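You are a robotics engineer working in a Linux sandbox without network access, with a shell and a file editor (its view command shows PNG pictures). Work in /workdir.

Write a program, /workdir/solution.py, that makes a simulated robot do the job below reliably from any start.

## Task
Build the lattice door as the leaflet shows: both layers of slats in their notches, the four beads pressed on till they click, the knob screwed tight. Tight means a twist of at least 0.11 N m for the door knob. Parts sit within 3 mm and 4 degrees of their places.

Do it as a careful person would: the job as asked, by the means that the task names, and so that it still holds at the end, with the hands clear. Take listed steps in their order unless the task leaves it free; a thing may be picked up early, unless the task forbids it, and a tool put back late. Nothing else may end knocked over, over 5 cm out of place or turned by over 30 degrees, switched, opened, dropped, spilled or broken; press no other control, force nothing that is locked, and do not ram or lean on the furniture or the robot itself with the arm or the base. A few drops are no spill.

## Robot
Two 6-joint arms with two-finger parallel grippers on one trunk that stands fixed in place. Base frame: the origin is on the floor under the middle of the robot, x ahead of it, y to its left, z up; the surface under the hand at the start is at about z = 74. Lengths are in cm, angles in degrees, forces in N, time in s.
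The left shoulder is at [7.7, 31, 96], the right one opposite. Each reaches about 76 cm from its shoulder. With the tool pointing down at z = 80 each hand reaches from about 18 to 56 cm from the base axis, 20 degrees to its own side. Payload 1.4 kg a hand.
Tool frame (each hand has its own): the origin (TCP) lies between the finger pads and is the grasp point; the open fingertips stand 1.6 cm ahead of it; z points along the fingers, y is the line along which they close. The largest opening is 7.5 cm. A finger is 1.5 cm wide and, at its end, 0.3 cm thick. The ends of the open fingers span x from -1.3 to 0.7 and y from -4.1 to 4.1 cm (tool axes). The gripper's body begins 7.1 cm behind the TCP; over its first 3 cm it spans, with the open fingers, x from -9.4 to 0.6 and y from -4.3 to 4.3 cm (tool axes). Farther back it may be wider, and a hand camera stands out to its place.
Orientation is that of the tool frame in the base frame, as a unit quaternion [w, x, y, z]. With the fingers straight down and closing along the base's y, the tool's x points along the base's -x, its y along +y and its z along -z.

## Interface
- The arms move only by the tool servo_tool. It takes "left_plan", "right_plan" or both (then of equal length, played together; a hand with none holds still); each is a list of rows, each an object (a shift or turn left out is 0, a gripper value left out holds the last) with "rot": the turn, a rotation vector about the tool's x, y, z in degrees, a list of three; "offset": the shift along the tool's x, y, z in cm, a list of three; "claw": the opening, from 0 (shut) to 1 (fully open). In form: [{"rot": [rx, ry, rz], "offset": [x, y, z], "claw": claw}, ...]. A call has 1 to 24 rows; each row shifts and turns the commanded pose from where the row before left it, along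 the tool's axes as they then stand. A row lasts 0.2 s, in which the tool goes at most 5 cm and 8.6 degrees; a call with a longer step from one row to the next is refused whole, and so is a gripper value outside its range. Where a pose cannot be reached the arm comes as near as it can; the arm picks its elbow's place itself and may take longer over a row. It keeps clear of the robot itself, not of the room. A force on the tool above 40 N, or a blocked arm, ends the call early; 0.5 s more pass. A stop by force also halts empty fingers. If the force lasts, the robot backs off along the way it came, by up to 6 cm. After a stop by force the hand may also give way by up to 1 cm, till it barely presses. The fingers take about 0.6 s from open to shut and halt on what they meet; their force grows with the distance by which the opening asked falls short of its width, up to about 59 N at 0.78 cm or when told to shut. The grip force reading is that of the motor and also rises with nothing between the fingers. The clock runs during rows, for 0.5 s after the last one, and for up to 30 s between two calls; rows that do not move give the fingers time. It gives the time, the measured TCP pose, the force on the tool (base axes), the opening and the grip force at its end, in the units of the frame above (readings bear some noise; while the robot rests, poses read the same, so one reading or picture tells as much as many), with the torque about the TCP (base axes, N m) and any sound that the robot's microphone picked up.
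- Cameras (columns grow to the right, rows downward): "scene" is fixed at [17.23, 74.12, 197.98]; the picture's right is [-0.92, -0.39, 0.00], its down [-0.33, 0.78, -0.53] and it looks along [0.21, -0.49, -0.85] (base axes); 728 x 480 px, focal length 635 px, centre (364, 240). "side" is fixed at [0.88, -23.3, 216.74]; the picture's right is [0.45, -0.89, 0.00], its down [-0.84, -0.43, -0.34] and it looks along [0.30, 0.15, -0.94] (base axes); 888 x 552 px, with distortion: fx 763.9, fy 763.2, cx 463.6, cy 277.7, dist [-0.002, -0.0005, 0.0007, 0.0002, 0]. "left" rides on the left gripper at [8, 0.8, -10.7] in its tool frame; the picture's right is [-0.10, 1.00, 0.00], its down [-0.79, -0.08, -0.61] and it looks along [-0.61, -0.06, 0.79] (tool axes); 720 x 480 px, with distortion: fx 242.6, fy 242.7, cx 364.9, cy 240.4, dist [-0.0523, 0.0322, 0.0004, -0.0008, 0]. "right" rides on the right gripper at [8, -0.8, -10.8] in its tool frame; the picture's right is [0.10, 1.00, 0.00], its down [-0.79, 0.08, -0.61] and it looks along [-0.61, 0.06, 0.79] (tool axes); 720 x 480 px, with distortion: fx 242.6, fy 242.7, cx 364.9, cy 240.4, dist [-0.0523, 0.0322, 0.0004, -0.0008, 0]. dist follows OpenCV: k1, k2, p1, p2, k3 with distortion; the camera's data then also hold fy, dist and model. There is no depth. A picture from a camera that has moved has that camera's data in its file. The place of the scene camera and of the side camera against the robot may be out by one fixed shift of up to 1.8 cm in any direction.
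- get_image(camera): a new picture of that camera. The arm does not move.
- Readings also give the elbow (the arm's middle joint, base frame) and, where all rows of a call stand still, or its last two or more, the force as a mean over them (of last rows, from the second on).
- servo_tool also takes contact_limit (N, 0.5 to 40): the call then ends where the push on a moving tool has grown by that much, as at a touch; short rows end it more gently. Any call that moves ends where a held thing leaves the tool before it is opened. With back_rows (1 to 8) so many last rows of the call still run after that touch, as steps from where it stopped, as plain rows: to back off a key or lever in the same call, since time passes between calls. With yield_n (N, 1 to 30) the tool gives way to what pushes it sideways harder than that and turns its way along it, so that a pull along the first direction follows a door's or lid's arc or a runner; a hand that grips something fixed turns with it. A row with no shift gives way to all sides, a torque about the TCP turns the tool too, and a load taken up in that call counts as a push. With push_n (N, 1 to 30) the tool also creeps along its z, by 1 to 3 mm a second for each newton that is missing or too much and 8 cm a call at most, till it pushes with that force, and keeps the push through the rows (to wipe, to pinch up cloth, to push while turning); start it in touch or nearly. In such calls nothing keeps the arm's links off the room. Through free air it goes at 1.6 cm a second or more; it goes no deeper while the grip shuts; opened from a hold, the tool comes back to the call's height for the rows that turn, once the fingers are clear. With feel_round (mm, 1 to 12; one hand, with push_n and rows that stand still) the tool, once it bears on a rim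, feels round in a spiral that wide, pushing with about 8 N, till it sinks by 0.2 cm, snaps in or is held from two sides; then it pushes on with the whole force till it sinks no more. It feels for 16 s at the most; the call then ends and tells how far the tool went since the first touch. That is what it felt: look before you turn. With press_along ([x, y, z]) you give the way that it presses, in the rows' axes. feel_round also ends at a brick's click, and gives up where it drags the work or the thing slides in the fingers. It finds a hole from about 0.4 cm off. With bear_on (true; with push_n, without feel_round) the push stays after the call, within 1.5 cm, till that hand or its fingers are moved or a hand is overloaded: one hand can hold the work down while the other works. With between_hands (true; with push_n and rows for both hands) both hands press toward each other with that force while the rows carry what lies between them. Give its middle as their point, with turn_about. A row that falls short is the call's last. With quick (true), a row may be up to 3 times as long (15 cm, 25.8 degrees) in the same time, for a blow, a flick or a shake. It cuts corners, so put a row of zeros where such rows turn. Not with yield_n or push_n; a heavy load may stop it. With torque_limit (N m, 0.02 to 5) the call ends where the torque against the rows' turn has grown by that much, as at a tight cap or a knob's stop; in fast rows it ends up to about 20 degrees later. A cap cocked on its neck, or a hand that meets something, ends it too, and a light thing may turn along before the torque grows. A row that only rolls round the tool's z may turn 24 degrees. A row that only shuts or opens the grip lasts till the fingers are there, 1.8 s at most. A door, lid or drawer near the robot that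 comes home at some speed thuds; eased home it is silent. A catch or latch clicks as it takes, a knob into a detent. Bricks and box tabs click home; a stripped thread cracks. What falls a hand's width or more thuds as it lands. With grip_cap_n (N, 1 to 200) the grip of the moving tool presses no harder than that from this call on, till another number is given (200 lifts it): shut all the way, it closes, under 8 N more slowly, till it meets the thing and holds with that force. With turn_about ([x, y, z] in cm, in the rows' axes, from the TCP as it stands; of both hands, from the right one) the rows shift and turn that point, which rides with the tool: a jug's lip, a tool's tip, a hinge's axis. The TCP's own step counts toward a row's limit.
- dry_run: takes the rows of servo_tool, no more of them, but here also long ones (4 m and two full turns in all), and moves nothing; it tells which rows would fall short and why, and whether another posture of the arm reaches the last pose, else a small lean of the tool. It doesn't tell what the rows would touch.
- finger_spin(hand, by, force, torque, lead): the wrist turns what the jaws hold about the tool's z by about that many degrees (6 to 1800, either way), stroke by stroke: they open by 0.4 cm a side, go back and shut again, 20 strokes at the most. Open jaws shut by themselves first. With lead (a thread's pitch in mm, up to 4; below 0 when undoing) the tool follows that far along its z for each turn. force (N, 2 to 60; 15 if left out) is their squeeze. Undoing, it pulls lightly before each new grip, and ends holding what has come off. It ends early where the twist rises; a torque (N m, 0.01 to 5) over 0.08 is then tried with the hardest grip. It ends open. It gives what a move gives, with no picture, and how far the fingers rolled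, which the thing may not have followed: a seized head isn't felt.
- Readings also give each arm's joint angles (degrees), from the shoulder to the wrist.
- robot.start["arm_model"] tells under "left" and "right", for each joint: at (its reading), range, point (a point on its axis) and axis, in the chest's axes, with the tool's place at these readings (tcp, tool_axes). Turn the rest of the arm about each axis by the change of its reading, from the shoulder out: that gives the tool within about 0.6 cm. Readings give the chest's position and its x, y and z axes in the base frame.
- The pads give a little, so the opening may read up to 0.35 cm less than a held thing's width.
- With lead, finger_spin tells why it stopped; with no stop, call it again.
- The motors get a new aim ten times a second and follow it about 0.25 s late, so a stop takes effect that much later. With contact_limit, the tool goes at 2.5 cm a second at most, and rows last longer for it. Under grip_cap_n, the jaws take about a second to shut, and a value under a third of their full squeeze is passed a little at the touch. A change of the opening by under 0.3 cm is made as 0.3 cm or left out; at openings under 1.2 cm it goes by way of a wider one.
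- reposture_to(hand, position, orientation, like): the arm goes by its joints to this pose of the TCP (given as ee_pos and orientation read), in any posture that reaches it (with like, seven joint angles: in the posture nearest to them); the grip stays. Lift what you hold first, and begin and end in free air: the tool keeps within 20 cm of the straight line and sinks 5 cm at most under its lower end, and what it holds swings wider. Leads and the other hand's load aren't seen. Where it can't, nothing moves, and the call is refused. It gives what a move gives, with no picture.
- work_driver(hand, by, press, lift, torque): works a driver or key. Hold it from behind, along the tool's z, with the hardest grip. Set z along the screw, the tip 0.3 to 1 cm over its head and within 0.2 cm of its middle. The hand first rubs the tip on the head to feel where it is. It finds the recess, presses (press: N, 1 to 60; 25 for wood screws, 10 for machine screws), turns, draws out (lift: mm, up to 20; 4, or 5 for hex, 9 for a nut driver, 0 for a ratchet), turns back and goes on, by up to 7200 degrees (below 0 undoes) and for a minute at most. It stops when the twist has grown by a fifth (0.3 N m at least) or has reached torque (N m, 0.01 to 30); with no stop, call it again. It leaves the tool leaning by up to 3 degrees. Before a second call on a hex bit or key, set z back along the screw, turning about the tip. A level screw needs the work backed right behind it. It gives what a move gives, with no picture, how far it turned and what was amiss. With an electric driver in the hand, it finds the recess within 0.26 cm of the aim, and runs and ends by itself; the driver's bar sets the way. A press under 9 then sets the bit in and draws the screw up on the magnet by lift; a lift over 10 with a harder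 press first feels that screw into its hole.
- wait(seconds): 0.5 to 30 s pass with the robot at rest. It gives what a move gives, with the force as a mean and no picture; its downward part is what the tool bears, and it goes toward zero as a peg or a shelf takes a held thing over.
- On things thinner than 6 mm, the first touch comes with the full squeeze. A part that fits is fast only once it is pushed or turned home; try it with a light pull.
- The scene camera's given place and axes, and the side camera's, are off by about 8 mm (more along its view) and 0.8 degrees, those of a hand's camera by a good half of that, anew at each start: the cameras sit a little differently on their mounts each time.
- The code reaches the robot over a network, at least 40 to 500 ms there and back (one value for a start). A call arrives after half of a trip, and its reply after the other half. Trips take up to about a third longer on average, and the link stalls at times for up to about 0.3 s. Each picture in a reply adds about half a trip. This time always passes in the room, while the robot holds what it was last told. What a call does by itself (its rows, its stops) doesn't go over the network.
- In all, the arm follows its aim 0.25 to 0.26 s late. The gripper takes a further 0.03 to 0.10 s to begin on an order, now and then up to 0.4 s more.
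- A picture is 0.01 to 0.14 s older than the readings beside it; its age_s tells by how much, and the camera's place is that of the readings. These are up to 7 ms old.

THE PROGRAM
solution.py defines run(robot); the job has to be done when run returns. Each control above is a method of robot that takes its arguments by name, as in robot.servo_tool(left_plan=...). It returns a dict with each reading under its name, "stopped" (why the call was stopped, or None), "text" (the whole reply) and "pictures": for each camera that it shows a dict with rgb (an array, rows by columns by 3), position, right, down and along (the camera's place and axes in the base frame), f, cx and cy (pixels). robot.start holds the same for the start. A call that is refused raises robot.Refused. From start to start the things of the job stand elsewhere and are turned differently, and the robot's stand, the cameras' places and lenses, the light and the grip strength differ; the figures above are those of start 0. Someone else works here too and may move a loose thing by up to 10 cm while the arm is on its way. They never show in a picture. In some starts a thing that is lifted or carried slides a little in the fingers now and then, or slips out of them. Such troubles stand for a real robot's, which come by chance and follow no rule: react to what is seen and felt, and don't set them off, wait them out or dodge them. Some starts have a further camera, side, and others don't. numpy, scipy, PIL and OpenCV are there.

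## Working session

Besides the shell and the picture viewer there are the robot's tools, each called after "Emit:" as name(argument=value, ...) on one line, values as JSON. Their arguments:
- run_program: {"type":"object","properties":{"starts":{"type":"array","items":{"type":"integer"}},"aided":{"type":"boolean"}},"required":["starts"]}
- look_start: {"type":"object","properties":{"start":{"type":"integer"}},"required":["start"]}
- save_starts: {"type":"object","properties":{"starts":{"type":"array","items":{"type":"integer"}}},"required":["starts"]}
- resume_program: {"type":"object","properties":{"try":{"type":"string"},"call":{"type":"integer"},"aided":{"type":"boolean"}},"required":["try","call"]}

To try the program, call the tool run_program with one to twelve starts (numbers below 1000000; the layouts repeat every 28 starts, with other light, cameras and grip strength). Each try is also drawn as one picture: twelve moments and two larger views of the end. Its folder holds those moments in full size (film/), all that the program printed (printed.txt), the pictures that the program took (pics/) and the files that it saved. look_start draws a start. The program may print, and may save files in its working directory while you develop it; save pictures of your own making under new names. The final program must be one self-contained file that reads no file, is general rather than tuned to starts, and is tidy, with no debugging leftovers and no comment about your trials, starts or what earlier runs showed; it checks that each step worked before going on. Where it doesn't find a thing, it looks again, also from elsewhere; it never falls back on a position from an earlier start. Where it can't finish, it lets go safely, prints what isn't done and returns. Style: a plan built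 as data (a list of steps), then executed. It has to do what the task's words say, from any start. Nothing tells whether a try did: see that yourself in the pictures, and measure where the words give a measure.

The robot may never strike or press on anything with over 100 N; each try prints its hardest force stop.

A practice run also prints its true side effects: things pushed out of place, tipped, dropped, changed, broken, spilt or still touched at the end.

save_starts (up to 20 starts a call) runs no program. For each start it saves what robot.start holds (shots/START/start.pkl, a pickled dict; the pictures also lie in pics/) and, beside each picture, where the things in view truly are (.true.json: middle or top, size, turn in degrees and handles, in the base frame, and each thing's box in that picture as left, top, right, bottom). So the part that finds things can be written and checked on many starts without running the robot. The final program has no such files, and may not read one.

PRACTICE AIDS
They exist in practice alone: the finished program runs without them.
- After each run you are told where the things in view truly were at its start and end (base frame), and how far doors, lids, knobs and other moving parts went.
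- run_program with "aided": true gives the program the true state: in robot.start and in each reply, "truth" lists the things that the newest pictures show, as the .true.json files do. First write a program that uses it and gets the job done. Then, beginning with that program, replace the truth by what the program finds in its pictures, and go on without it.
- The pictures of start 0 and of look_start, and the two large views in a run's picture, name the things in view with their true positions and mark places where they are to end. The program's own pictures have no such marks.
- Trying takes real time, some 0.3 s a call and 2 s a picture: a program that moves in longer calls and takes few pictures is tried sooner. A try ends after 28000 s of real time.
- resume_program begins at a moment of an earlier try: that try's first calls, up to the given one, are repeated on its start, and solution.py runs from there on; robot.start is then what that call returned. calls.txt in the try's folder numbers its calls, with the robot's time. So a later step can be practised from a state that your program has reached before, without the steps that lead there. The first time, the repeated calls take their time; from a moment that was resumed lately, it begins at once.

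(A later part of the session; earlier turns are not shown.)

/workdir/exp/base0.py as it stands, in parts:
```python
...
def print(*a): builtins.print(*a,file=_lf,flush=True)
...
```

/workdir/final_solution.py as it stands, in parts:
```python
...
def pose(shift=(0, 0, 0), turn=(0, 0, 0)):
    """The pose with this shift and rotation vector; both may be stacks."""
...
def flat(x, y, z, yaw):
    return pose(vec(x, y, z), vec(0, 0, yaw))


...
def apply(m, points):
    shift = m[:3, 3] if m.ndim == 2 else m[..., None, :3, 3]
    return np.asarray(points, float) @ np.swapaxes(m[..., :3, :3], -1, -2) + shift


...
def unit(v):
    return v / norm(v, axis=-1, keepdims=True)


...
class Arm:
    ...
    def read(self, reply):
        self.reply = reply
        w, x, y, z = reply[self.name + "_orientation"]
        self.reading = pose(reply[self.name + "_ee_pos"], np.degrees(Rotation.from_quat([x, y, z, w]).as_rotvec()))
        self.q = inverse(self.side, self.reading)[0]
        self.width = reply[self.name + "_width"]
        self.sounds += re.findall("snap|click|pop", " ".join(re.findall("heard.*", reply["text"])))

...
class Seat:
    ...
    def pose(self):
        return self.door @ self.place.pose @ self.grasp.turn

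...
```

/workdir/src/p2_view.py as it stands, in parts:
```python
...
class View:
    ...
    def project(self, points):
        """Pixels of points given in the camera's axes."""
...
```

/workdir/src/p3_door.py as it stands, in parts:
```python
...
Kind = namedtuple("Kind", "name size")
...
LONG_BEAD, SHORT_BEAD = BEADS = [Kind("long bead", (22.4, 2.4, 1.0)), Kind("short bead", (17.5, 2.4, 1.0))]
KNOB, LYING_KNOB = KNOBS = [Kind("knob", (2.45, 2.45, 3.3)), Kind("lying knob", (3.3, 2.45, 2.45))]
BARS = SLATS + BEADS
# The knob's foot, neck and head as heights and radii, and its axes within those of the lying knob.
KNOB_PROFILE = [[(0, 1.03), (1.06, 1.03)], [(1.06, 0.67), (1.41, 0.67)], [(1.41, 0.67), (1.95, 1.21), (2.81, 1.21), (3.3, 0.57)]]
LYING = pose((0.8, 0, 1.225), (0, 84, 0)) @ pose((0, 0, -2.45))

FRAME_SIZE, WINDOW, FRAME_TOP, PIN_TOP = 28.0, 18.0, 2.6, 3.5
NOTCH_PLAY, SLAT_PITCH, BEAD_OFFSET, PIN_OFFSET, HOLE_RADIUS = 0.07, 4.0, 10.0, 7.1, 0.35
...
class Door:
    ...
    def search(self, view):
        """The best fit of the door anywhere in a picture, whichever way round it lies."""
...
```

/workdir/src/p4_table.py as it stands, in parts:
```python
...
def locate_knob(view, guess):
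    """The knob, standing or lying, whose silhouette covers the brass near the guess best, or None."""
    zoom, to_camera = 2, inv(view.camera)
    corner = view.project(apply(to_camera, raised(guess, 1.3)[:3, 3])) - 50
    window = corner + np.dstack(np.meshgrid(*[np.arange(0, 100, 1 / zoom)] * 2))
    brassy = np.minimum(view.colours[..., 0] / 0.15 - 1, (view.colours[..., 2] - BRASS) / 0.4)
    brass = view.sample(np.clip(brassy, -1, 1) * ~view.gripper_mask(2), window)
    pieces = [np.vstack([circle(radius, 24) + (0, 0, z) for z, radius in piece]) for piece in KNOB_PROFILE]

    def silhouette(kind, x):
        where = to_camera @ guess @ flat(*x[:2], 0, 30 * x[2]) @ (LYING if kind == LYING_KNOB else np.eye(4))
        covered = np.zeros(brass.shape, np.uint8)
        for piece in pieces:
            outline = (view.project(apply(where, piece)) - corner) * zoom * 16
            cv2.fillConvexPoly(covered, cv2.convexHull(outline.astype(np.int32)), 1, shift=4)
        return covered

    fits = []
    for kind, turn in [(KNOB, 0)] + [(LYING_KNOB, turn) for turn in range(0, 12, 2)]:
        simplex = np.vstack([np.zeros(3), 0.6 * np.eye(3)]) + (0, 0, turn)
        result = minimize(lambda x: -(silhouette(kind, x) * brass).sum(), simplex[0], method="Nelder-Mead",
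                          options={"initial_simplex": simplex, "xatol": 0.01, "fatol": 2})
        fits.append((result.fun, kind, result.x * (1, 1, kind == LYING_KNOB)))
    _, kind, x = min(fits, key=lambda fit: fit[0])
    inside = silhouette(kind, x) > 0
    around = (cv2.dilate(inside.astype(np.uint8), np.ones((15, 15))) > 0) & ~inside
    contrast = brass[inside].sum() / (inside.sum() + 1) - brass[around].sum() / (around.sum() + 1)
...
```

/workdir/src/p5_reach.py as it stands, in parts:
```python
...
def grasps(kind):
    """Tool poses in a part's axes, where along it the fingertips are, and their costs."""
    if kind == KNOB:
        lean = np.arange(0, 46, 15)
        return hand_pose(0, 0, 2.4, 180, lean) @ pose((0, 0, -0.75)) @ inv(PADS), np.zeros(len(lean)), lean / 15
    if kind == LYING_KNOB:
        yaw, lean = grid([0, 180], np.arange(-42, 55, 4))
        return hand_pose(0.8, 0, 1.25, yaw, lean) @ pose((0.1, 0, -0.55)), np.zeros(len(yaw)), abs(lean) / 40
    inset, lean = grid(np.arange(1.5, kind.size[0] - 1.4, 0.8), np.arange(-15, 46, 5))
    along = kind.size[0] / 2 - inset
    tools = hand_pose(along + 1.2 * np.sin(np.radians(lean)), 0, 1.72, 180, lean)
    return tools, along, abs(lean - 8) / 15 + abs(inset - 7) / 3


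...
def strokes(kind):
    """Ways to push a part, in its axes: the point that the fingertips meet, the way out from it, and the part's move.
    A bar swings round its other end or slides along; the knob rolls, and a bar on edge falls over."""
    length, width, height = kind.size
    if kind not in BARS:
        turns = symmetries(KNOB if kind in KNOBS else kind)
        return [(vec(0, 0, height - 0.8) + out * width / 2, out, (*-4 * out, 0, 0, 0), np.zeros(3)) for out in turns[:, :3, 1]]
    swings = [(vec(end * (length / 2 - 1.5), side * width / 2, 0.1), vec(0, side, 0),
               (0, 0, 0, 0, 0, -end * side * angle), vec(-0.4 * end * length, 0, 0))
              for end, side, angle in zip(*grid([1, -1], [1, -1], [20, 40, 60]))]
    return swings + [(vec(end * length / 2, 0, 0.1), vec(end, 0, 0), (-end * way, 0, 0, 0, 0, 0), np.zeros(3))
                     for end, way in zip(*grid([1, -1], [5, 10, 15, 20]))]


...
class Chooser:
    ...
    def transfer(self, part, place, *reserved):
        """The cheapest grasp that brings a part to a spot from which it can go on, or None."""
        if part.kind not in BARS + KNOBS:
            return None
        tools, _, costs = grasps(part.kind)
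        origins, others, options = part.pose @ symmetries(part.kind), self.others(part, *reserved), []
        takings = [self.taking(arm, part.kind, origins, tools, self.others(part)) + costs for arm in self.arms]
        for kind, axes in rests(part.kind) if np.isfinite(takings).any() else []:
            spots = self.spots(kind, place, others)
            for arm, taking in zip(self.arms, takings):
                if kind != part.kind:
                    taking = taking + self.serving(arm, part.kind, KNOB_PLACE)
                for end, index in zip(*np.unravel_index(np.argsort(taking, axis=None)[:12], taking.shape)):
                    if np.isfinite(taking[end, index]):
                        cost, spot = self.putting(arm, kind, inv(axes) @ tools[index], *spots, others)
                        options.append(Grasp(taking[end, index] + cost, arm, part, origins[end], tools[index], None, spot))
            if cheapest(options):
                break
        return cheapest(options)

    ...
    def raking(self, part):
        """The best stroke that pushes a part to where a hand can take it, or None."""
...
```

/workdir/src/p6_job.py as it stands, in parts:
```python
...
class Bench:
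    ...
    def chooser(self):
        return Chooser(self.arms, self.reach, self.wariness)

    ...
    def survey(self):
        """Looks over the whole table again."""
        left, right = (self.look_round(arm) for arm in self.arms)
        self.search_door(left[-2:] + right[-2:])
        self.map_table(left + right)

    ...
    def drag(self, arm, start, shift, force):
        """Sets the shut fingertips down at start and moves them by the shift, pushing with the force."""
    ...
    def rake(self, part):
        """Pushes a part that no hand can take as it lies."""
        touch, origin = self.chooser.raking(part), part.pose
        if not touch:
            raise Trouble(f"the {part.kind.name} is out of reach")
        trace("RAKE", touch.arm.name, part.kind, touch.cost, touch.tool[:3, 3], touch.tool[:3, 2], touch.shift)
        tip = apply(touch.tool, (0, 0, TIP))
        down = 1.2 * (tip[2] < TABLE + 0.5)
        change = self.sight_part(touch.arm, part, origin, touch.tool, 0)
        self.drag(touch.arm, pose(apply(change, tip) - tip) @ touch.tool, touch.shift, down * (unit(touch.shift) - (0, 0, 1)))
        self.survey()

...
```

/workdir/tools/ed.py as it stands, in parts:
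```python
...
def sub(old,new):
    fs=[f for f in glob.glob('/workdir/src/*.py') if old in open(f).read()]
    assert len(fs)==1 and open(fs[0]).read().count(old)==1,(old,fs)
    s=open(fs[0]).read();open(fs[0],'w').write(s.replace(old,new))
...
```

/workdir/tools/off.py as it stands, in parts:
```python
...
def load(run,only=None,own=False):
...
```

```bash
cd /workdir; cat src/p7_*.py src/p8_*.py; cat src/dev.py
```

```text
# ---------------------------------------------------------------- the steps

class Seat:
    """A place as one arm meets it with a part in its fingers. A bar's near end is its +x end."""

    def __init__(self, bench, place):
        self.bench, self.place, self.grasp = bench, place, bench.fetch(place)
        self.arm, self.correction = self.grasp.arm, np.eye(4)
        self.door = bench.door.pose
        test_drop(self)

    @property
    def pose(self):
        return self.door @ self.place.pose @ self.grasp.turn

    def ends(self, where):
        return apply(where, vec(np.array([1, -1]) * anchor(self.place.kind), 0, 0))

    def misses(self):
        """How far the near and the far end are from their places, as the readings give it."""
        return self.ends(inv(self.pose) @ self.arm.tool @ self.arm.held.pose) - self.ends(np.eye(4))

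    def goal(self, **how):
        return self.pose @ tilted(self.place, **how) @ inv(self.arm.held.pose)

    def pushing(self, near=(0, 0, 0), far=0.0, **how):
        """The goal at which the near end pushes with this force, and the far end down with that."""
        forces = [self.pose[:3, :3] @ near, (0, 0, -far)]
        return self.arm.bearing(self.goal(**how) @ self.correction, self.ends(self.pose @ tilted(self.place, **how)), forces)

    def hover(self, up, **how):
        """Brings the part to this height over the seat, and measures there both the part and the door."""
        self.bench.travel(self.arm, self.goal(up=CARRY - self.place.pose[2, 3], **how))
        self.arm.move([self.goal(up=up, **how)], speed=2)
        view = View(self.arm)
        if self.place.kind != KNOB:
            self.bench.see_load(view)
        self.door = self.bench.see_door(view)

    def settle(self, up, **how):
        """Comes down to this height in steps that make up for the joints' lag."""
        self.correction = np.eye(4)
        for above in (0.6, 0.35, 0.15, 0):
            goal = self.goal(up=up + above, **how)
            self.arm.move([goal @ self.correction], speed=0.5)
            if above:
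                self.correction = self.correction @ nudge(0.7 * twist(inv(self.arm.tool) @ goal))
        trace("settled", (self.misses() - self.ends(tilted(self.place, up=up, **how)) + self.ends(np.eye(4))).ravel())

    def drop_far_end(self, near, rim, sunk):
        """Bears the far end down on its rim and sways it till it drops in. Returns whether the bar is down."""
        for widest in (2, 3.5):
            swings = np.interp(range(21), [0, 5, 15, 20], [0, widest, -widest, 0])
            self.arm.move([self.pushing(near, 2, rise=rim)], speed=0.5)
            trace("far on rim", self.misses().ravel())
            self.arm.move([self.pushing(near, 2, rise=rim, swing=swing) for swing in swings] + [self.pushing((0, 0, -2), 1.5)], speed=0.5)
            trace("far swayed", widest, self.misses().ravel())
            if self.misses()[:, 2].max() < sunk or self.bench.clicked:
                return True
        return False

    def let_go(self):
        self.arm.move([self.pushing((0, 0, -0.5), 0.5)], speed=0.5, rest=0)
        self.bench.unfinished = self
        self.bench.release(self.arm)
        self.bench.rise(self.arm)

    def visible_top(self, eye):
        points, directions = bar_top(self.place.kind, eye)
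        in_door = self.place.pose @ self.grasp.turn
        seen = self.bench.door.open_to(apply(in_door, eye), apply(in_door, points))
        return points[seen], directions[seen]

    def is_filled(self):
        """Looks from both sides whether both ends of a bar's top lie where they should."""
        kind, points, matched, aside = self.place.kind, [], [], []
        self.door = self.bench.door.pose
        for side in (1, -1):
            outlook = self.bench.chooser.outlook(self.arm, apply(self.pose, spine(kind)), side * self.pose[:3, 1])
            view = self.bench.look_from(self.arm, outlook)
            self.door = self.bench.see_door(view)
            fit = view.fit(self.visible_top, self.pose, (0.08, 0.06, 0.03, 0.3, 0.1, 0.2), (3, 2), view.gripper_mask())
            points.extend(fit.points[:, 0])
            matched.extend(fit.matched)
            aside.extend(abs(self.ends(inv(self.pose) @ fit.pose)[:, 1]))
        ends = [np.compress(np.multiply(points, end) > kind.size[0] / 6, matched) for end in (1, -1)]
        trace("CHECK", [(len(end), round(float(end.mean()), 2)) for end in ends if len(end)], np.array(aside))
        return max(aside) < 0.28 and all(end.sum() > 0.62 * max(len(end), 15) for end in ends)

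    def take_back(self):
        """Takes a part that does not lie as it should off the door."""
        kind, goal = self.place.kind, self.pose @ self.grasp.tool
        self.bench.travel(self.arm, raised(goal, CARRY - 1), opening=kind.size[1] + 1.6)
        self.bench.lower(self.arm, goal)
        self.bench.unfinished, self.bench.fallen = None, Part(kind, self.pose)
        self.bench.grip(self.arm, kind, self.pose)
        self.bench.fallen = None
        self.bench.rise(self.arm)

    def finish(self):
        truth(self.bench, self.arm, self.place)
        self.bench.unfinished, self.bench.slides = None, 0
        for arm in self.bench.arms:
            arm.caution = 0.0
        self.bench.door.add(self.place)


def insert_slat(seat):
    """Slides a slat's near end along its notch's outer wall into the notch, then drops the far end into the other."""
    place, arm = seat.place, seat.arm
    depth = FRAME_TOP - place.pose[2, 3]
    back, outward = (3.3, 0) if place.kind == LONG_SLAT else (0.9, seat.grasp.turn[1, 1])
    ready, low = dict(back=back, aside=-0.45 * outward, rise=1.6), dict(up=depth - 0.75, rise=1.6)
    for _ in range(3):
        seat.hover(depth + 1.0, **ready)
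        seat.settle(depth + 0.25, **ready)
        arm.move([seat.pushing(up=low["up"], **ready), seat.pushing((0, 1.6 * outward, 0), back=0.7 * back, **low)]
                 + [seat.pushing((2, outward + sway, 0), **low) for sway in (0.5, -0.5, -outward)], speed=0.5)
        along, _, up = seat.misses()[0]
        trace("near end", seat.misses().ravel())
        if along > -0.4 and up < depth - 0.35 and seat.drop_far_end((1.5, 0, -2), depth, 0.25):
            return seat.let_go()
        arm.move([seat.pushing(up=depth + 1.0, rise=1.0)], speed=0.7)
    raise Trouble(f"the {place.name} does not drop into its notches")


def lay_slat(bench, place):
    if not bench.unfinished:
        insert_slat(Seat(bench, place))
    seat = bench.unfinished
    if not seat.is_filled():
        truth(bench, seat.arm, place)
        seat.take_back()
        raise Trouble(f"the {place.name} does not lie in its notches")
    seat.finish()


# Where a hole is tried, round the spot at which its pin or stud was seen.
SEARCH = np.vstack([np.zeros(3), circle(0.2, 4), circle(0.4, 8)])[:, :2]


def thread_bead(seat):
    """Rubs a bead's near hole onto its pin, then drops the far hole onto the other."""
    arm, pin = seat.arm, PIN_TOP - FRAME_TOP
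    squeezed = seat.place.kind == SHORT_BEAD
    seat.bench.sounds.clear()
    seat.hover(2, rise=0.9)
    for x, y in SEARCH:
        seat.settle(pin + 0.3, back=x + 0.3 * squeezed, aside=y, rise=0.9)
        on_pin = dict(aside=y, up=pin - 0.2, rise=0.9)
        rubs = [(0.5, 0), (0.5, 1.3), (0.5, -1.3), (-0.5, 1), (-0.5, -1), (0, 0)]
        arm.move([seat.pushing((0, 0, -1.8), back=x + 0.3 * squeezed, **on_pin)]
                 + [seat.pushing((ahead + 0.7 * squeezed, aside, -1.8), back=x, **on_pin) for ahead, aside in rubs], speed=0.4)
        trace("near pin", x, y, seat.misses().ravel())
        if seat.drop_far_end((0.7 * squeezed, 0, -2), pin - 0.3, 0.5):
            return seat.let_go()
        arm.move([seat.pushing(up=2)], speed=0.5)
    raise Trouble(f"the {seat.place.name} does not find its pins")


def press_home(bench, place, along):
    """Presses on a bead with the shut fingertips, harder and harder till it clicks."""
    bead = bench.door.pose @ place.pose
    tip = apply(bead, (along, 0, place.kind.size[2]))
    touch = cheapest(bench.chooser.touching(arm, tip, np.zeros(3), 40) for arm in bench.arms)
    if not touch:
        return
    view = bench.look_from(touch.arm, raised(touch.tool, 4.5), opening=0)
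    arm, tool = touch.arm, bench.see_door(view, apply(bead, corners(place.kind.size))) @ place.pose @ inv(bead) @ touch.tool
    arm.move([raised(tool, 1)], speed=2, rest=0)
    for force in (3, 12, 16, 20, 24, 28, 32):
        stopped = arm.follow([arm.bearing(tool, apply(tool, [(0, 0, TIP)]), (0, 0, -force))], speed=0.4, rest=2)
        trace("press", force, twist(inv(tool) @ arm.tool), arm.reply[arm.name + "_ft_force"], bench.sounds)
        if stopped or bench.clicked:
            break
    arm.move([raised(tool, 1)], speed=1.5)
    bench.rise(arm)


def press_bead(bench, place):
    if not bench.unfinished:
        thread_bead(Seat(bench, place))
    seat = bench.unfinished
    for along in (0, 5, -5):
        if not bench.clicked:
            press_home(bench, place, along)
    if bench.clicked:
        return seat.finish()
    seat.door = bench.door.pose
    seat.take_back()
    raise Trouble(f"the {place.name} does not click")


STROKE, TIGHT_TWIST, TURNING_GRIP = [-45, -15, 15, 45], 0.24, 48


def set_knob(seat):
    """Feels for the frame's top, then tries spot after spot till the knob sinks onto its stud.
    Returns the pose that the pads should have there."""
    arm = seat.arm
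    seat.hover(2)
    beside = seat.door @ pose((STUD[0], 3, FRAME_TOP)) @ seat.grasp.turn @ inv(arm.held.pose)
    arm.move([raised(beside, 1.8), raised(beside, -0.9)], speed=0.5, rest=2)
    sunk = seat.misses()[:, 2].mean() + 0.72
    trace("frame top", sunk - .72)
    arm.move([raised(beside, 2), seat.goal(up=2)], speed=1)
    for x, y in SEARCH:
        seat.settle(1.15, back=x, aside=y)
        stirring = [(dx, dy, -0.3) for dx, dy, _ in circle(1, 6)] + [(0, 0, -1)]
        for rubs in ([(0, 0, -0.3)], stirring, stirring):
            arm.move([seat.pushing(back=x + dx, aside=y + dy, up=up) for dx, dy, up in rubs], speed=0.4)
            trace("feel", x, y, seat.misses().mean(0))
            if seat.misses()[:, 2].mean() < sunk:
                over = seat.pushing()
                over[:3, 3] = apply(arm.tool, (arm.held.pose[0, 3], 0, 0))
                return over
        arm.move([seat.pushing(up=2)], speed=0.4)
    raise Trouble("the knob does not find its stud")


def turn_knob(arm, over):
    """Turns the knob stroke by stroke with the pads at this pose, which keeps the fingertips above the bead beside it.
    Returns whether the knob got tight."""
    def arc(start, end, press=0.0):
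        angles = np.linspace(start, end, round(abs(end - start) / 7.5) + 1)[1:]
        return pose(shift - (0, 0, press)) @ over @ flat(0, 0, 0, angles) @ inv(PADS)

    shift = vec(*(arm.goal @ PADS - over)[:2, 3], 0.2)
    twists, stops = [0.0], [0] + STROKE[-2:]
    for stroke in range(45):
        arm.follow([], opening=0, grip_cap_n=TURNING_GRIP)
        if abs(arm.width + 0.15 - KNOB.size[1]) > 0.3:
            return False
        for start, end in zip(stops, stops[1:]):
            arm.move(arc(start, end, 0.9 * (stroke < 2 and end < STROKE[-1])))
            twists.append(arm.reply[arm.name + "_ft_torque"][2])
            if twists[-1] > 1.7 * TIGHT_TWIST or min(twists[-2:]) > TIGHT_TWIST:
                trace("tight", np.array(twists[-4:]), twist(inv(over) @ arm.tool @ PADS))
                return True
        trace("stroke", stroke, np.array(twists[-3:]), twist(inv(over) @ arm.tool @ PADS), shift)
        arm.grip(KNOB.size[1] + 0.9)
        shift[2] += max(over[2, 3] - 0.3 - arm.tool[2, 3], 0)
        arm.move(arc(STROKE[-1], STROKE[0]))
        for _ in range(4):
            miss, stops = (raised(over, -0.1) - arm.tool @ PADS)[:3, 3], STROKE
            if norm(miss[:2]) > 1.5:
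                return False
            shift += 0.5 * miss
            if norm(miss) < 0.35:
                break
            trace("recentre", miss)
            arm.move(arc(0, STROKE[0])[-1:])
    return False


def screw_knob(bench, place):
    """Sets the knob on its stud, or takes hold of it there again, and turns it till it is tight."""
    seat = bench.unfinished
    if seat and not any(part.kind in KNOBS for part in bench.table.parts):
        seat.door = bench.door.pose
        view = bench.look_from(seat.arm, raised(seat.pose @ seat.grasp.tool, CARRY - FRAME_TOP), opening=KNOB.size[1] + 1.6)
        seat.door = bench.see_door(view)
        over = raised(seat.pose @ seat.grasp.tool @ PADS, 0.5)
        bench.lower(seat.arm, over @ inv(PADS))
    else:
        seat = Seat(bench, place)
        over = set_knob(seat)
        bench.unfinished, seat.arm.held = seat, None
    truth(bench, seat.arm, place)
    tight = turn_knob(seat.arm, over)
    seat.arm.follow([], opening=KNOB.size[1] + 2, grip_cap_n=200)
    bench.rise(seat.arm)
    if not tight:
        raise Trouble("the knob does not get tight")
    seat.finish()


def shove_door(bench, shift):
    """Clears the door's way, then moves it with shut fingers: from its window while that is empty."""
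    door = bench.door
    way = np.vstack([door.solid, door.solid + shift * (1 + 2 / norm(shift))])
    for part in list(bench.table.parts):
        if (footprint(way, 1) & footprint(part.solid)).any():
            trace("IN THE WAY", part.kind.name, part.pose[:2, 3])
            grasp = bench.chooser.transfer(part, None, way)
            if not grasp:
                return bench.rake(part)
            if not bench.take(grasp):
                return None
            bench.put_down(grasp.arm, grasp.spot)
    face = -FRAME_SIZE / 2 if door.filled else WINDOW / 2
    tip = door.pose[:3, 3] + (face - 2.8) * unit(shift) + (0, 0, 0.6)
    touch = cheapest(bench.chooser.touching(arm, tip, shift * (1 + 2 / norm(shift)), 36) for arm in bench.arms)
    if not touch:
        raise Trouble("no hand can move the door frame")
    trace("SHOVE", shift, touch.arm.name, touch.cost, touch.tool[:3, 0], touch.tool[:3, 2])
    bench.see_door(bench.look_from(touch.arm, raised(touch.tool, CARRY), opening=0))
    bench.drag(touch.arm, touch.tool, touch.shift, 6 * unit(shift) - (0, 0, 2) if door.filled else 3 * unit(shift))
    return bench.survey()


def station_door(bench):
    """Draws the frame toward the robot or pushes it off, so that the hands reach all its places."""
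    for _ in range(6):
        door, table = bench.door, bench.table
        x, outward = door.pose[0, 3], door.axis_toward((1, 0, 0))
        edge = MAP_X[table.top[:, cells(door.pose[:3, 3])[1]].argmax()]
        excess = x - max(edge + 12.5, 41)
        lack = min(39.5 - x, table.to_tall[footprint(door.solid)].min() - 3)
        if excess < 3 and lack < 2:
            return
        shove_door(bench, outward * (lack if lack >= 2 else -excess))


def bring_stud_near(bench):
    """Shifts the door, first sideways and then toward the robot, till a hand can turn the knob on its stud."""
    for _ in range(6):
        chooser, door, table = bench.chooser, bench.door, bench.table

        def strain_at(shift):
            return min(chooser.placing(arm, KNOB_PLACE, pose(shift) @ door.pose).min() for arm in bench.arms)

        if np.isfinite(strain_at(np.zeros(3))):
            return
        options = []
        for aside, nearer in zip(*grid(np.arange(-32, 33, 2), np.arange(0, 13, 2))):
            shifts = aside * door.axis_toward((0, 1, 0)), nearer * door.axis_toward((-1, 0, 0))
            moved = door.solid + sum(shifts)
            if table.to_edge[cells(moved.mean(0))] > 7.5 and table.to_tall[cells(moved)].min() > 3:
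                options.append((strain_at(sum(shifts)) + abs(aside) / 6 + nearer, shifts[0 if aside else 1]))
        cost, shift = min(options, key=lambda option: option[0], default=(np.inf, None))
        trace("STUD", cost, shift)
        if np.isinf(cost):
            break
        shove_door(bench, shift)
    raise Trouble("no hand can reach the stud")




# ---------------------------------------------------------------- the plan

Step = namedtuple("Step", "name action")
PLAN = ([Step("find the frame and the parts", Bench.get_bearings), Step("bring the frame within reach", station_door)]
        + [Step(f"lay one {place.name}", partial(lay_slat, place=place)) for place in LOWER_SLATS + UPPER_SLATS]
        + [Step(f"press on one {place.name}", partial(press_bead, place=place)) for place in LONG_BEADS + SHORT_BEADS]
        + [Step("bring the stud within reach", bring_stud_near),
           Step("screw the knob tight", partial(screw_knob, place=KNOB_PLACE))])
ATTEMPTS = 10


def carry_out(step, bench, troubles):
    """Does a step, looking afresh after each trouble. Returns whether it worked."""
    for attempt in range(ATTEMPTS):
        try:
            if attempt:
                bench.regain()
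            step.action(bench)
            return True
        except troubles as trouble:
            print(f"{step.name}: {trouble}")
            trace("TROUBLE", step.name, traceback.format_exc()[-600:])
    return False


def run(robot):
    bench, troubles = Bench(Counted(robot)), (Trouble, robot.Refused, LookupError, ValueError, cv2.error)
    first = resume(bench)
    for index, step in enumerate(PLAN):
        if index < first: continue
        if not carry_out(step, bench, troubles):
            print("Not done:", "; ".join(step.name for step in PLAN[index:]))
            break
        checkpoint(bench, index)
    else:
        print("The lattice door is built.")
    carry_out(Step("clear the hands", Bench.withdraw), bench, troubles)
import pickle, builtins, time as _time, traceback
np.set_printoptions(precision=2,suppress=True,linewidth=220)
_lf=[None]
def trace(*a):
    if _lf[0] is None:_lf[0]=open('log.txt','w')
    builtins.print(*[('%.2f'%x if isinstance(x,float) else x) for x in a],file=_lf[0],flush=True)
def remark(reply):
    keys=('time_s','left_','right_','chest','truth')
    t=[l for l in reply['text'].split('\n') if l.strip() and not l.startswith(keys) and 'joints allow' not in l]
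    return ' | '.join(t)[:400]
_n=[0];TRUTH=[None]
def keep(view):
    _n[0]+=1;view.number=_n[0]
    d={k:v for k,v in view.__dict__.items() if k not in('arm','rgb')}
    d.update(name=view.arm.name,errors=view.arm.errors.copy(),truth=view.arm.reply.get('truth'),held=view.arm.held and (tuple(view.arm.held[0]),view.arm.held[1]))
    with open('views.pkl','ab') as f: pickle.dump(d,f)
    trace('view',_n[0],view.arm.name)
def truth(job,arm,place):
    if 'truth' not in arm.robot.start:return
    arm.follow([]);T=arm.reply.get('truth')
    if not T:return
    f=[t for t in T if t['name']=='door frame']
    if not f:return
    f=f[0];F=flat(*f['centre'][:2],74,f['yaw'])@pose((-.35,0,0))@place.pose
    c=[t for t in T if place.kind.name in t['name']]
    if not c:return
    t=min(c,key=lambda t:norm(t['centre']-F[:3,3]))
    trace('TRUTH',place.name,apply(inv(F),t['centre'])-[0,0,place.kind.size[2]/2],'yaw',float(wrap(t['yaw']-yaw_of(F),90)),'tilt',t['tilt'],'z',t['foot_top_z'],'frame',f['centre'],f['yaw'])
def checkpoint(job,name):
    d=dict(held=[a.held and (tuple(a.held[0]),a.held[1]) for a in job.arms],doubt=[a.aim_doubt for a in job.arms],errors=[a.errors for a in job.arms],aims=[a.aim for a in job.arms],door=job.door.pose,filled=len(job.door.filled),
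           table={k:v for k,v in job.table.__dict__.items() if k!='parts'},parts=[(tuple(p.kind),p.pose) for p in job.table.parts])
    pickle.dump(d,open(f'cp_{name}.pkl','wb'));trace('CHECKPOINT',name,'call',CALLS[0],'t',max(a.reply['time_s'] for a in job.arms))
def restore(job,path):
    d=pickle.load(open(path,'rb'))
    for a,e,m in zip(job.arms,d['errors'],d['aims']):a.errors=e;a.aim=m
    for a,h,u in zip(job.arms,d.get('held',[None]*2),d.get('doubt',[0,0])):a.held=h and Load(Kind(*h[0]),h[1]);a.aim_doubt=u
    job.door.pose=d['door'];[job.door.add(p) for p in PLACES[:d['filled']]]
    job.table=Table.__new__(Table);job.table.__dict__.update(d['table']);job.table.parts=[Part(Kind(*k),p) for k,p in d['parts']]
CALLS=[0]
class Counted:
    def __init__(s,r):s.r=r;s.start=r.start;s.Refused=r.Refused
    def __getattr__(s,n):
        def f(**k):
            CALLS[0]+=1;r=getattr(s.r,n)(**k)
            h=re.findall('heard.*',r.get('text',''))
            if h:trace('HEARD',CALLS[0],' '.join(h)[:120])
            if r.get('stopped'):trace('STOPPED',CALLS[0],str(r['stopped'])[:160])
            return r
        return f


RESUME=None
def resume(bench):
    if not RESUME:return 0
    restore(bench,f'/workdir/runs/{RESUME[0]}/cp_{RESUME[1]}.pkl')
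    if len(RESUME)>2:
        for a in bench.arms:a.lose_aim()
        bench.regain()
    return RESUME[1]+1
DROPS=[]
def test_drop(seat):
    i=PLACES.index(seat.place)
    if i not in DROPS:return
    DROPS.remove(i);r=np.random.default_rng(int(seat.arm.reply['time_s']*10));a=seat.arm
    g=seat.goal(up=CARRY-seat.place.pose[2,3]);p=g[:3,3]
    way=seat.bench.reach.way(a,a.goal,g);seat.bench.park(next(o for o in seat.bench.arms if o is not a))
    k=max(1,len(way)-1-r.integers(0,3));a.move(way[:k],speed=4.5)
    a.grip(4);a.follow([]);T=a.reply.get('truth') or []
    trace('TESTDROP',a.tool[:3,3],[(t['centre'],t['yaw'],t['tilt']) for t in T if t['name']==seat.place.kind.name and norm(np.array(t['centre'][:2])-a.tool[:2,3])<14])
    raise Trouble('test drop')
```

```bash
cd /workdir; cat tools/off.py; cat exp/s3.py; ls runs/051_start330 | head -30; grep -n -i "knob" runs/051_start330/log.txt | head -60
```

```text
import glob,pickle,json,sys,time
for f in sorted(glob.glob('/workdir/src/p*.py')): exec(compile(open(f).read(),f,'exec'))
np.set_printoptions(precision=2,suppress=True,linewidth=220)
def trace(*a):print(*[('%.2f'%x if isinstance(x,float) else x) for x in a])
def keep(v):pass
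class FakeArm(Arm):
    def __init__(s,name):
        s.name=name;s.side=1 if name=='left' else -1;s.errors=USUAL_ERRORS;s.held=None;s.caution=0
class U(pickle.Unpickler):
    def find_class(s,m,n):
        if m in('<run_path>','__main__'):return globals()[n]
        return super().find_class(m,n)
def load(run,only=None,own=False):
    arms={h:FakeArm(h) for h in('left','right')}
    files=sorted([f for f in glob.glob(run+'/pics/*.png') if not f.split('/')[-1].startswith('000')],key=lambda f:int(f.split('/')[-1].split('_')[0]))
    n=sum(1 for l in open(run+'/log.txt') if l.startswith('view '));files=files[-n:]
    out=[];f=open(run+'/views.pkl','rb')
    for p in files:
        try:d=U(f).load()
        except EOFError:break
        if only and d['number'] not in only: continue
        v=View.__new__(View);v.__dict__.update(d);v.rgb=cv2.imread(p)[...,::-1].copy();v.file=p
        if own: v.arm=FakeArm(d['name']);v.arm.errors=d['errors']
        else: v.arm=arms[d['name']]
        out.append(v)
    return list(arms.values()),out
def things(n): return json.load(open(f'/workdir/shots/{n%28}/pics/000_scene.true.json'))['things']
def true_door(n):
    t=things(n)[0];return flat(*t['centre'][:2],74,t['yaw'])@pose((-.35,0,0))
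def show(v,sc=2): return cv2.resize(v.rgb[...,::-1],None,fx=sc,fy=sc,interpolation=cv2.INTER_CUBIC)
def dots(im,v,P,col=(255,255,0),sc=2):
    Pc=apply(inv(v.camera),np.reshape(P,(-1,3)))
    for u in v.project(Pc[(Pc[:,2]>.4*norm(Pc,axis=1))]): cv2.circle(im,tuple(((u+.5)*sc*16-8).astype(int)),12,col,-1,cv2.LINE_AA,4)
    return im
def drawfit(im,v,f,sc=2):
    P=apply(f.pose,f.points);dots(im,v,P[f.matched],(255,255,0),sc);return dots(im,v,P[~f.matched],(255,0,255),sc)
exec(open('/workdir/tools/off.py').read())
run='/workdir/runs/051_start330'
L=open(run+'/log.txt').read().split('CHECKPOINT 16')[1].split('\n')
ns=[int(a.split()[1]) for a,b in zip(L,L[1:]) if a.startswith('view') and b.startswith(('knob fit','door fit'))][:5]
arms,views=load(run,only=ns,own=True);print(ns)
ims=[cv2.resize(v.rgb[110:290,270:450,::-1],None,fx=2,fy=2,interpolation=cv2.INTER_CUBIC) for v in views]
cv2.imwrite('/workdir/v/a.png',np.hstack(ims))
calls.txt
cp_0.pkl
cp_1.pkl
cp_10.pkl
cp_11.pkl
cp_12.pkl
cp_13.pkl
cp_14.pkl
cp_15.pkl
cp_16.pkl
cp_2.pkl
cp_3.pkl
cp_4.pkl
cp_5.pkl
cp_6.pkl
cp_7.pkl
cp_8.pkl
cp_9.pkl
film
film.png
log.txt
pics
printed.txt
solution.py
views.pkl
90:knobs [(9.3, array([42.24, 54.58]))]
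91:knob fit lying knob [ -0.39  -0.33 293.69] contrast 1.58 [361, 873, 809, 809, 809, 873, 873]
218:knobs [(9.7, array([42.13, 54.48]))]
219:knob fit lying knob [ -0.43  -0.2  293.39] contrast 1.59 [360, 887, 821, 817, 820, 888, 887]
611:knobs [(11.2, array([42.12, 54.45]))]
612:knob fit lying knob [ -0.46  -0.19 292.65] contrast 1.59 [369, 885, 816, 815, 816, 885, 884]
697:knobs [(10.4, array([42.13, 54.42]))]
698:knob fit lying knob [ -0.42  -0.18 -66.02] contrast 1.59 [390, 895, 814, 814, 813, 895, 894]
953:knobs [(11.2, array([42.1 , 54.49]))]
954:knob fit lying knob [ -0.42  -0.17 -65.89] contrast 1.59 [350, 866, 810, 809, 809, 866, 866]
1002:===== knob [-12.8   0. ] lying knob [41.68 54.32] 10.47 left [ 1.24 -0.    1.59 -0.   42.   -0.  ] SPOT knob [37.  32.5] -90.00
1006:knob fit lying knob [-0.18 -0.09  0.07] contrast 1.55 [3718, 5232, 5233, 4550, 4547, 4549, 5231]
1013:TROUBLE screw the knob tight it__
1057:knobs [(10.2, array([46.22, 58.06]))]
1058:knob fit knob [-0.69 -0.51  0.  ] contrast 1.51 [2036, 1948, 1954, 1954, 2020, 2017, 1953]
1060:===== knob [-12.8   0. ] knob [45.53 57.55] 1.31 left [ 0.25 -0.    3.15 -0.    0.   -0.  ]
1064:knob fit knob [-0.48 -0.12  0.  ] contrast 1.48 [2948, 2756, 2752, 2656, 2660, 2658, 2754]
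1233:TROUBLE screw the knob tight Traceback (most recent call last):
1237:  File "solution.py", line 1923, in screw_knob
1238:    over = set_knob(seat)
1239:  File "solution.py", line 1874, in set_knob
1240:    raise Trouble("the knob does not find its stud")
1241:<run_path>.Trouble: the knob does not find its stud
1278:knobs [(4.8, array([37.56, 32.43]))]
1279:knob fit knob [-0.39 -0.1   0.  ] contrast 1.64 [1491, 1438, 1439, 1474, 1474, 1469, 1438]
1281:===== knob [-12.8   0. ] knob [37.17 32.33] 0.97 left [ 0.25 -0.    3.15 -0.    0.   -0.  ]
1285:knob fit knob [-0.01 -0.03  0.  ] contrast 1.50 [2911, 2581, 2528, 2522, 2520, 2522, 2571]
1290:TROUBLE screw the knob tight ne 1922, in screw_knob
1303:<run_path>.Trouble: the fingers missed the knob
1335:knobs [(5.6, array([37.62, 32.38]))]
1336:knob fit knob [-0.43 -0.09  0.  ] contrast 1.64 [1470, 1405, 1405, 1453, 1453, 1454, 1404]
1338:===== knob [-12.8   0. ] knob [37.2  32.29] 0.96 left [ 0.25 -0.    3.15 -0.    0.   -0.  ]
1342:knob fit knob [-0.01 -0.    0.  ] contrast 1.50 [2950, 2660, 2667, 2594, 2605, 2587, 2659]
1347:TROUBLE screw the knob tight ne 1922, in screw_knob
1360:<run_path>.Trouble: the fingers missed the knob
1392:knobs [(5.3, array([37.77, 32.32]))]
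1393:knob fit knob [-0.44 -0.07  0.  ] contrast 1.64 [1459, 1395, 1396, 1443, 1442, 1443, 1396]
1395:===== knob [-12.8   0. ] knob [37.33 32.25] 0.96 left [ 0.25 -0.    3.15 -0.    0.   -0.  ]
1399:knob fit knob [-0.13 -0.01  0.  ] contrast 1.51 [2921, 2635, 2634, 2573, 2574, 2581, 2638]
1404:TROUBLE screw the knob tight ne 1922, in screw_knob
1417:<run_path>.Trouble: the fingers missed the knob
1449:knobs [(5.4, array([37.85, 32.44]))]
1450:knob fit knob [-0.49 -0.15  0.  ] contrast 1.64 [1453, 1403, 1403, 1448, 1446, 1444, 1402]
1452:===== knob [-12.8   0. ] knob [37.36 32.29] 0.97 left [ 0.25 -0.    3.15 -0.    0.   -0.  ]
1456:knob fit knob [-0.18  0.06  0.  ] contrast 1.51 [2926, 2575, 2572, 2512, 2523, 2514, 2568]
1461:TROUBLE screw the knob tight ne 1922, in screw_knob
1474:<run_path>.Trouble: the fingers missed the knob
1506:knobs [(5.0, array([38.15, 32.45]))]
1507:knob fit knob [-0.45 -0.15  0.  ] contrast 1.62 [1442, 1395, 1398, 1441, 1439, 1440, 1393]
1509:===== knob [-12.8   0. ] knob [37.7 32.3] 0.96 left [ 0.25 -0.    3.15 -0.    0.   -0.  ]
1513:knob fit knob [-0.13 -0.03  0.  ] contrast 1.51 [2891, 2588, 2589, 2527, 2534, 2522, 2586]
1518:TROUBLE screw the knob tight ne 1922, in screw_knob
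1531:<run_path>.Trouble: the fingers missed the knob
1563:knobs [(5.5, array([38.32, 32.32]))]
1564:knob fit lying knob [ -0.24  -0.02 205.09] contrast 1.67 [1451, 1405, 1406, 1455, 1454, 1455, 1407]
1566:===== knob [-12.8   0. ] lying knob [38.08 32.31] 10.47 left [ 1.24 -0.    1.59 -0.   42.   -0.  ] SPOT knob [37.  32.5] -90.00
1570:knob fit knob [-0.35 -0.11  0.  ] contrast 1.15 [5484, 5057, 5055, 5293, 5281, 5284, 5058]
1572:===== knob [-12.8   0. ] knob [38.35 32.55] 0.96 left [ 0.25 -0.    3.15 -0.    0.   -0.  ]
1575:knob fit knob [ 0.22 -0.45  0.  ] contrast 1.51 [2919, 2599, 2600, 2521, 2514, 2519, 2600]
1580:TROUBLE screw the knob tight ne 1922, in screw_knob
```

```bash
cd /workdir; cat > exp/s4.py <<'E'
exec(open('/workdir/tools/off.py').read())
def knob_views(run):
    L=open(run+'/log.txt').read().split('\n')
    out=[]
    for i,(a,b) in enumerate(zip(L,L[1:])):
        if a.startswith('view') and b.startswith('knob fit'):
            h=[l for l in L[:i] if l.startswith('=====')][-1]
            m=re.search(r'\] (lying knob|knob) \[([^\]]*)\]',h)
            if m: out.append((int(a.split()[1]),np.array(m.group(2).split(),float),b))
    return out
if __name__=='__main__':
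    ims=[]
    for run in sorted(glob.glob('/workdir/runs/051_start*')):
        kv=knob_views(run)[:4]
        arms,views=load(run,only=[k[0] for k in kv],own=True)
        for v,k in zip(views,kv):
            c=v.project(apply(inv(v.camera),np.array([*k[1],75.5]))).astype(int)
            im=cv2.resize(v.rgb[max(c[1]-40,0):c[1]+40,max(c[0]-40,0):c[0]+40,::-1],(200,200),interpolation=cv2.INTER_CUBIC)
            cv2.putText(im,run[-3:]+' %d %s'%(k[0],k[2][9:14]),(2,14),0,0.5,(255,255,255),1);ims.append(im)
    while len(ims)%7:ims.append(ims[0]*0)
    cv2.imwrite('/workdir/v/a.png',np.vstack([np.hstack(ims[i:i+7]) for i in range(0,len(ims),7)]))
E
python3 exp/s4.py
```

```text
(no output)
```

View /workdir/v/a.png

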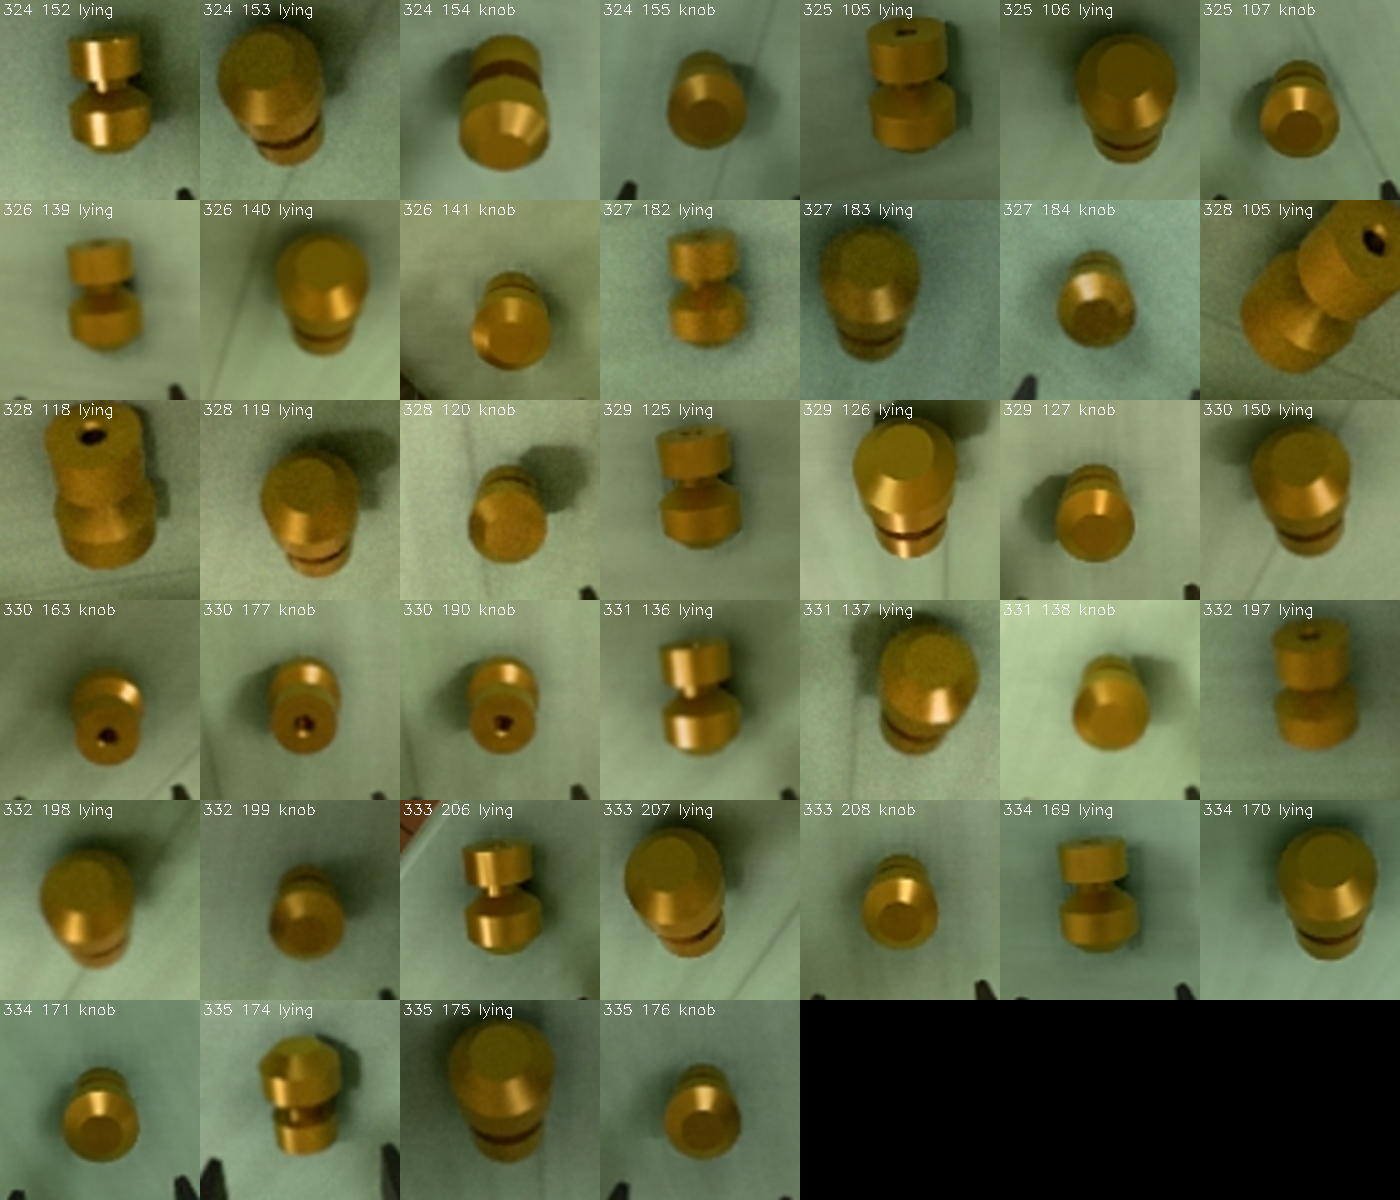

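```bash
cd /workdir; cp -r src src_old10; cat tools/ed.py; cat > /tmp/e.py <<'E'
exec(open('/workdir/tools/ed.py').read())
sub('''KNOB, LYING_KNOB = KNOBS = [Kind("knob", (2.45, 2.45, 3.3)), Kind("lying knob", (3.3, 2.45, 2.45))]
''','''KNOBS = [Kind("knob", (2.45, 2.45, 3.3)), Kind("lying knob", (3.3, 2.45, 2.45)), Kind("upturned knob", (2.45, 2.45, 3.3))]
KNOB, LYING_KNOB, UPTURNED_KNOB = KNOBS
''')
sub('''and its axes within those of the lying knob.''','''and its axes within those of the lying and the upturned knob.''')
sub('''LYING = pose((0.8, 0, 1.225), (0, 84, 0)) @ pose((0, 0, -2.45))
''','''LYING = pose((0.8, 0, 1.225), (0, 84, 0)) @ pose((0, 0, -2.45))
KNOB_AXES = {KNOB: np.eye(4), LYING_KNOB: LYING, UPTURNED_KNOB: pose((0, 0, 3.3), (180, 0, 0))}
''')
sub('''(LYING if kind == LYING_KNOB else np.eye(4))''','''KNOB_AXES[kind]''')
sub('''[(KNOB, 0)] + [(LYING_KNOB''','''[(KNOB, 0), (UPTURNED_KNOB, 0)] + [(LYING_KNOB''')
sub('''"""The knob, standing or lying, whose''','''"""The knob, in the posture whose''')
sub('''    if kind == KNOB:
        lean = np.arange(0, 46, 15)''','''    if kind in (KNOB, UPTURNED_KNOB):
        lean = np.arange(0, 46, 15)''')
sub('''if part.kind not in BARS + KNOBS:''','''if part.kind not in BARS + [KNOB, LYING_KNOB]:''')
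sub('''the knob rolls, and a bar on edge falls over.''','''the knob rolls, and what stands on edge or on its head falls over.''')
sub('''        touch, origin = self.chooser.raking(part), part.pose
''','''        touch, kind, origin = self.chooser.raking(part), part.kind, part.pose
''')
sub('''        self.drag(touch.arm, pose(apply(change, tip) - tip) @ touch.tool, touch.shift, down * (unit(touch.shift) - (0, 0, 1)))
        self.survey()''','''        if part.kind == kind:
            self.drag(touch.arm, pose(apply(change, tip) - tip) @ touch.tool, touch.shift, down * (unit(touch.shift) - (0, 0, 1)))
            self.survey()''')
E
python3 /tmp/e.py
cat > exp/s5.py <<'E'
__name__='x'
exec(open('/workdir/exp/s4.py').read())
def trace(*a):global LAST;LAST=a
for run in sorted(glob.glob('/workdir/runs/04[57]_start*')+glob.glob('/workdir/runs/05[01]_start*')+glob.glob('/workdir/runs/04[34]_start*')):
    try: kv=knob_views(run)
    except Exception as e: continue
    arms,views=load(run,only=[k[0] for k in kv],own=True)
    for v,k in zip(views,kv):
        p=locate_knob(v,flat(*k[1],74,0));s=LAST[-1]
        print(run[-12:],k[0],k[2][9:14],'->',LAST[1],'%.2f'%LAST[4],s[0],s[1],max(s[2:]),'%.3f'%(s[1]/max(s[0],*s[2:])))
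E
timeout 550 python3 exp/s5.py | awk '{print}' > /tmp/s5.txt; wc -l /tmp/s5.txt; sort -k1,1 /tmp/s5.txt | awk '{print $NF, $0}' | sort -rn | head -40 | cut -d' ' -f2-
```

```text
import glob
def sub(old,new):
    fs=[f for f in glob.glob('/workdir/src/*.py') if old in open(f).read()]
    assert len(fs)==1 and open(fs[0]).read().count(old)==1,(old,fs)
    s=open(fs[0]).read();open(fs[0],'w').write(s.replace(old,new))
def between(start,end,new):
    fs=[f for f in glob.glob('/workdir/src/*.py') if start in open(f).read()];assert len(fs)==1,(start,fs)
    s=open(fs[0]).read();assert s.count(start)==1,start;i=s.index(start);j=s.index(end,i+1) if end else len(s);open(fs[0],'w').write(s[:i]+new+s[j:])
0 /tmp/s5.txtTraceback (most recent call last):
  File "/workdir/exp/s5.py", line 7, in <module>
    arms,views=load(run,only=[k[0] for k in kv],own=True)
               ~~~~^^^^^^^^^^^^^^^^^^^^^^^^^^^^^^^^^^^^^^
  File "<string>", line 17, in load
FileNotFoundError: [Errno 2] No such file or directory: '/workdir/runs/043_start233/views.pkl'
```

```bash
cd /workdir; ls runs/*/views.pkl | cut -d/ -f2 | cut -d_ -f1 | uniq -c | tr '\n' ' '; df -h . | tail -1; sed -i "s#^for run in sorted.*#for run in sorted(f[:-10] for f in glob.glob('/workdir/runs/0[45]*/views.pkl')):#" exp/s5.py; timeout 550 python3 exp/s5.py > /tmp/s5.txt; wc -l /tmp/s5.txt; awk '{print $NF, $0}' /tmp/s5.txt | sort -rn | head -40 | cut -d' ' -f2-
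```

```text
     12 010       1 012       1 013       1 014       1 015       1 017       1 018       1 019       1 020       1 021       1 022       1 023       1 024       1 025       8 026       2 028       4 029       8 030      10 031      11 032       1 033       1 034      12 035      12 036       7 038      12 039      12 040       2 041      12 042       1 046       1 049       1 050      12 051 /dev/vda        252G   21G   61G  26% /
121 /tmp/s5.txt
051_start330 270 knob  -> upturned knob 1.52 5257 5910 5046 1.124
051_start330 256 knob  -> upturned knob 1.52 5387 6051 5170 1.123
051_start330 242 knob  -> upturned knob 1.56 5479 6151 5294 1.123
051_start330 271 knob  -> upturned knob 1.63 2979 3102 2652 1.041
051_start330 243 knob  -> upturned knob 1.61 2924 3041 2601 1.040
051_start330 190 knob  -> upturned knob 1.58 2951 3067 2664 1.039
051_start330 163 knob  -> upturned knob 1.59 2954 3070 2758 1.039
051_start330 203 knob  -> upturned knob 1.60 2920 3030 2638 1.038
051_start330 177 knob  -> upturned knob 1.58 2910 3011 2576 1.035
051_start330 257 knob  -> upturned knob 1.62 3011 3113 2627 1.034
051_start330 229 knob  -> upturned knob 1.60 2895 2992 2595 1.034
051_start330 216 knob  -> upturned knob 1.59 2927 3017 2579 1.031
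040_start216 145 lying -> lying knob 1.39 9157 9194 9405 0.978
051_start328 118 lying -> lying knob 1.42 8109 7987 8381 0.953
051_start332 197 lying -> lying knob 1.63 4790 4836 5093 0.950
051_start329 127 knob  -> knob 1.62 3155 2970 2436 0.941
042_start232 151 knob  -> knob 1.59 3233 3043 2499 0.941
040_start221 162 knob  -> knob 1.61 2779 2616 1998 0.941
040_start220 200 lying -> lying knob 1.63 4715 4770 5079 0.939
040_start205 133 knob  -> knob 1.53 2854 2680 2257 0.939
050_start318 248 knob  -> knob 1.64 3057 2865 2479 0.937
042_start233 132 knob  -> knob 1.61 3234 3027 2408 0.936
040_start213 166 knob  -> knob 1.59 2856 2673 2145 0.936
051_start326 141 knob  -> knob 1.57 3249 3031 2541 0.933
040_start217 137 knob  -> knob 1.57 3017 2812 2196 0.932
040_start207 93 knob  -> knob 1.65 3039 2831 2369 0.932
051_start335 176 knob  -> knob 1.62 2865 2667 2063 0.931
051_start332 199 knob  -> knob 1.64 3022 2812 2396 0.931
042_start230 152 knob  -> knob 1.61 3310 3083 2489 0.931
042_start228 133 knob  -> knob 1.63 2777 2584 2090 0.931
040_start218 165 knob  -> knob 1.62 2961 2755 2228 0.930
040_start213 153 knob  -> knob 1.62 2759 2564 2022 0.929
051_start333 208 knob  -> knob 1.63 2961 2747 2187 0.928
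051_start331 138 knob  -> knob 1.58 2736 2538 1982 0.928
042_start223 199 knob  -> knob 1.58 2704 2510 1947 0.928
040_start216 147 knob  -> knob 1.64 3108 2883 2376 0.928
040_start220 202 knob  -> knob 1.63 2992 2775 2290 0.927
040_start219 138 knob  -> knob 1.63 2975 2757 2156 0.927
040_start214 107 knob  -> knob 1.62 2995 2776 2172 0.927
051_start327 184 knob  -> knob 1.59 2746 2543 1839 0.926
```

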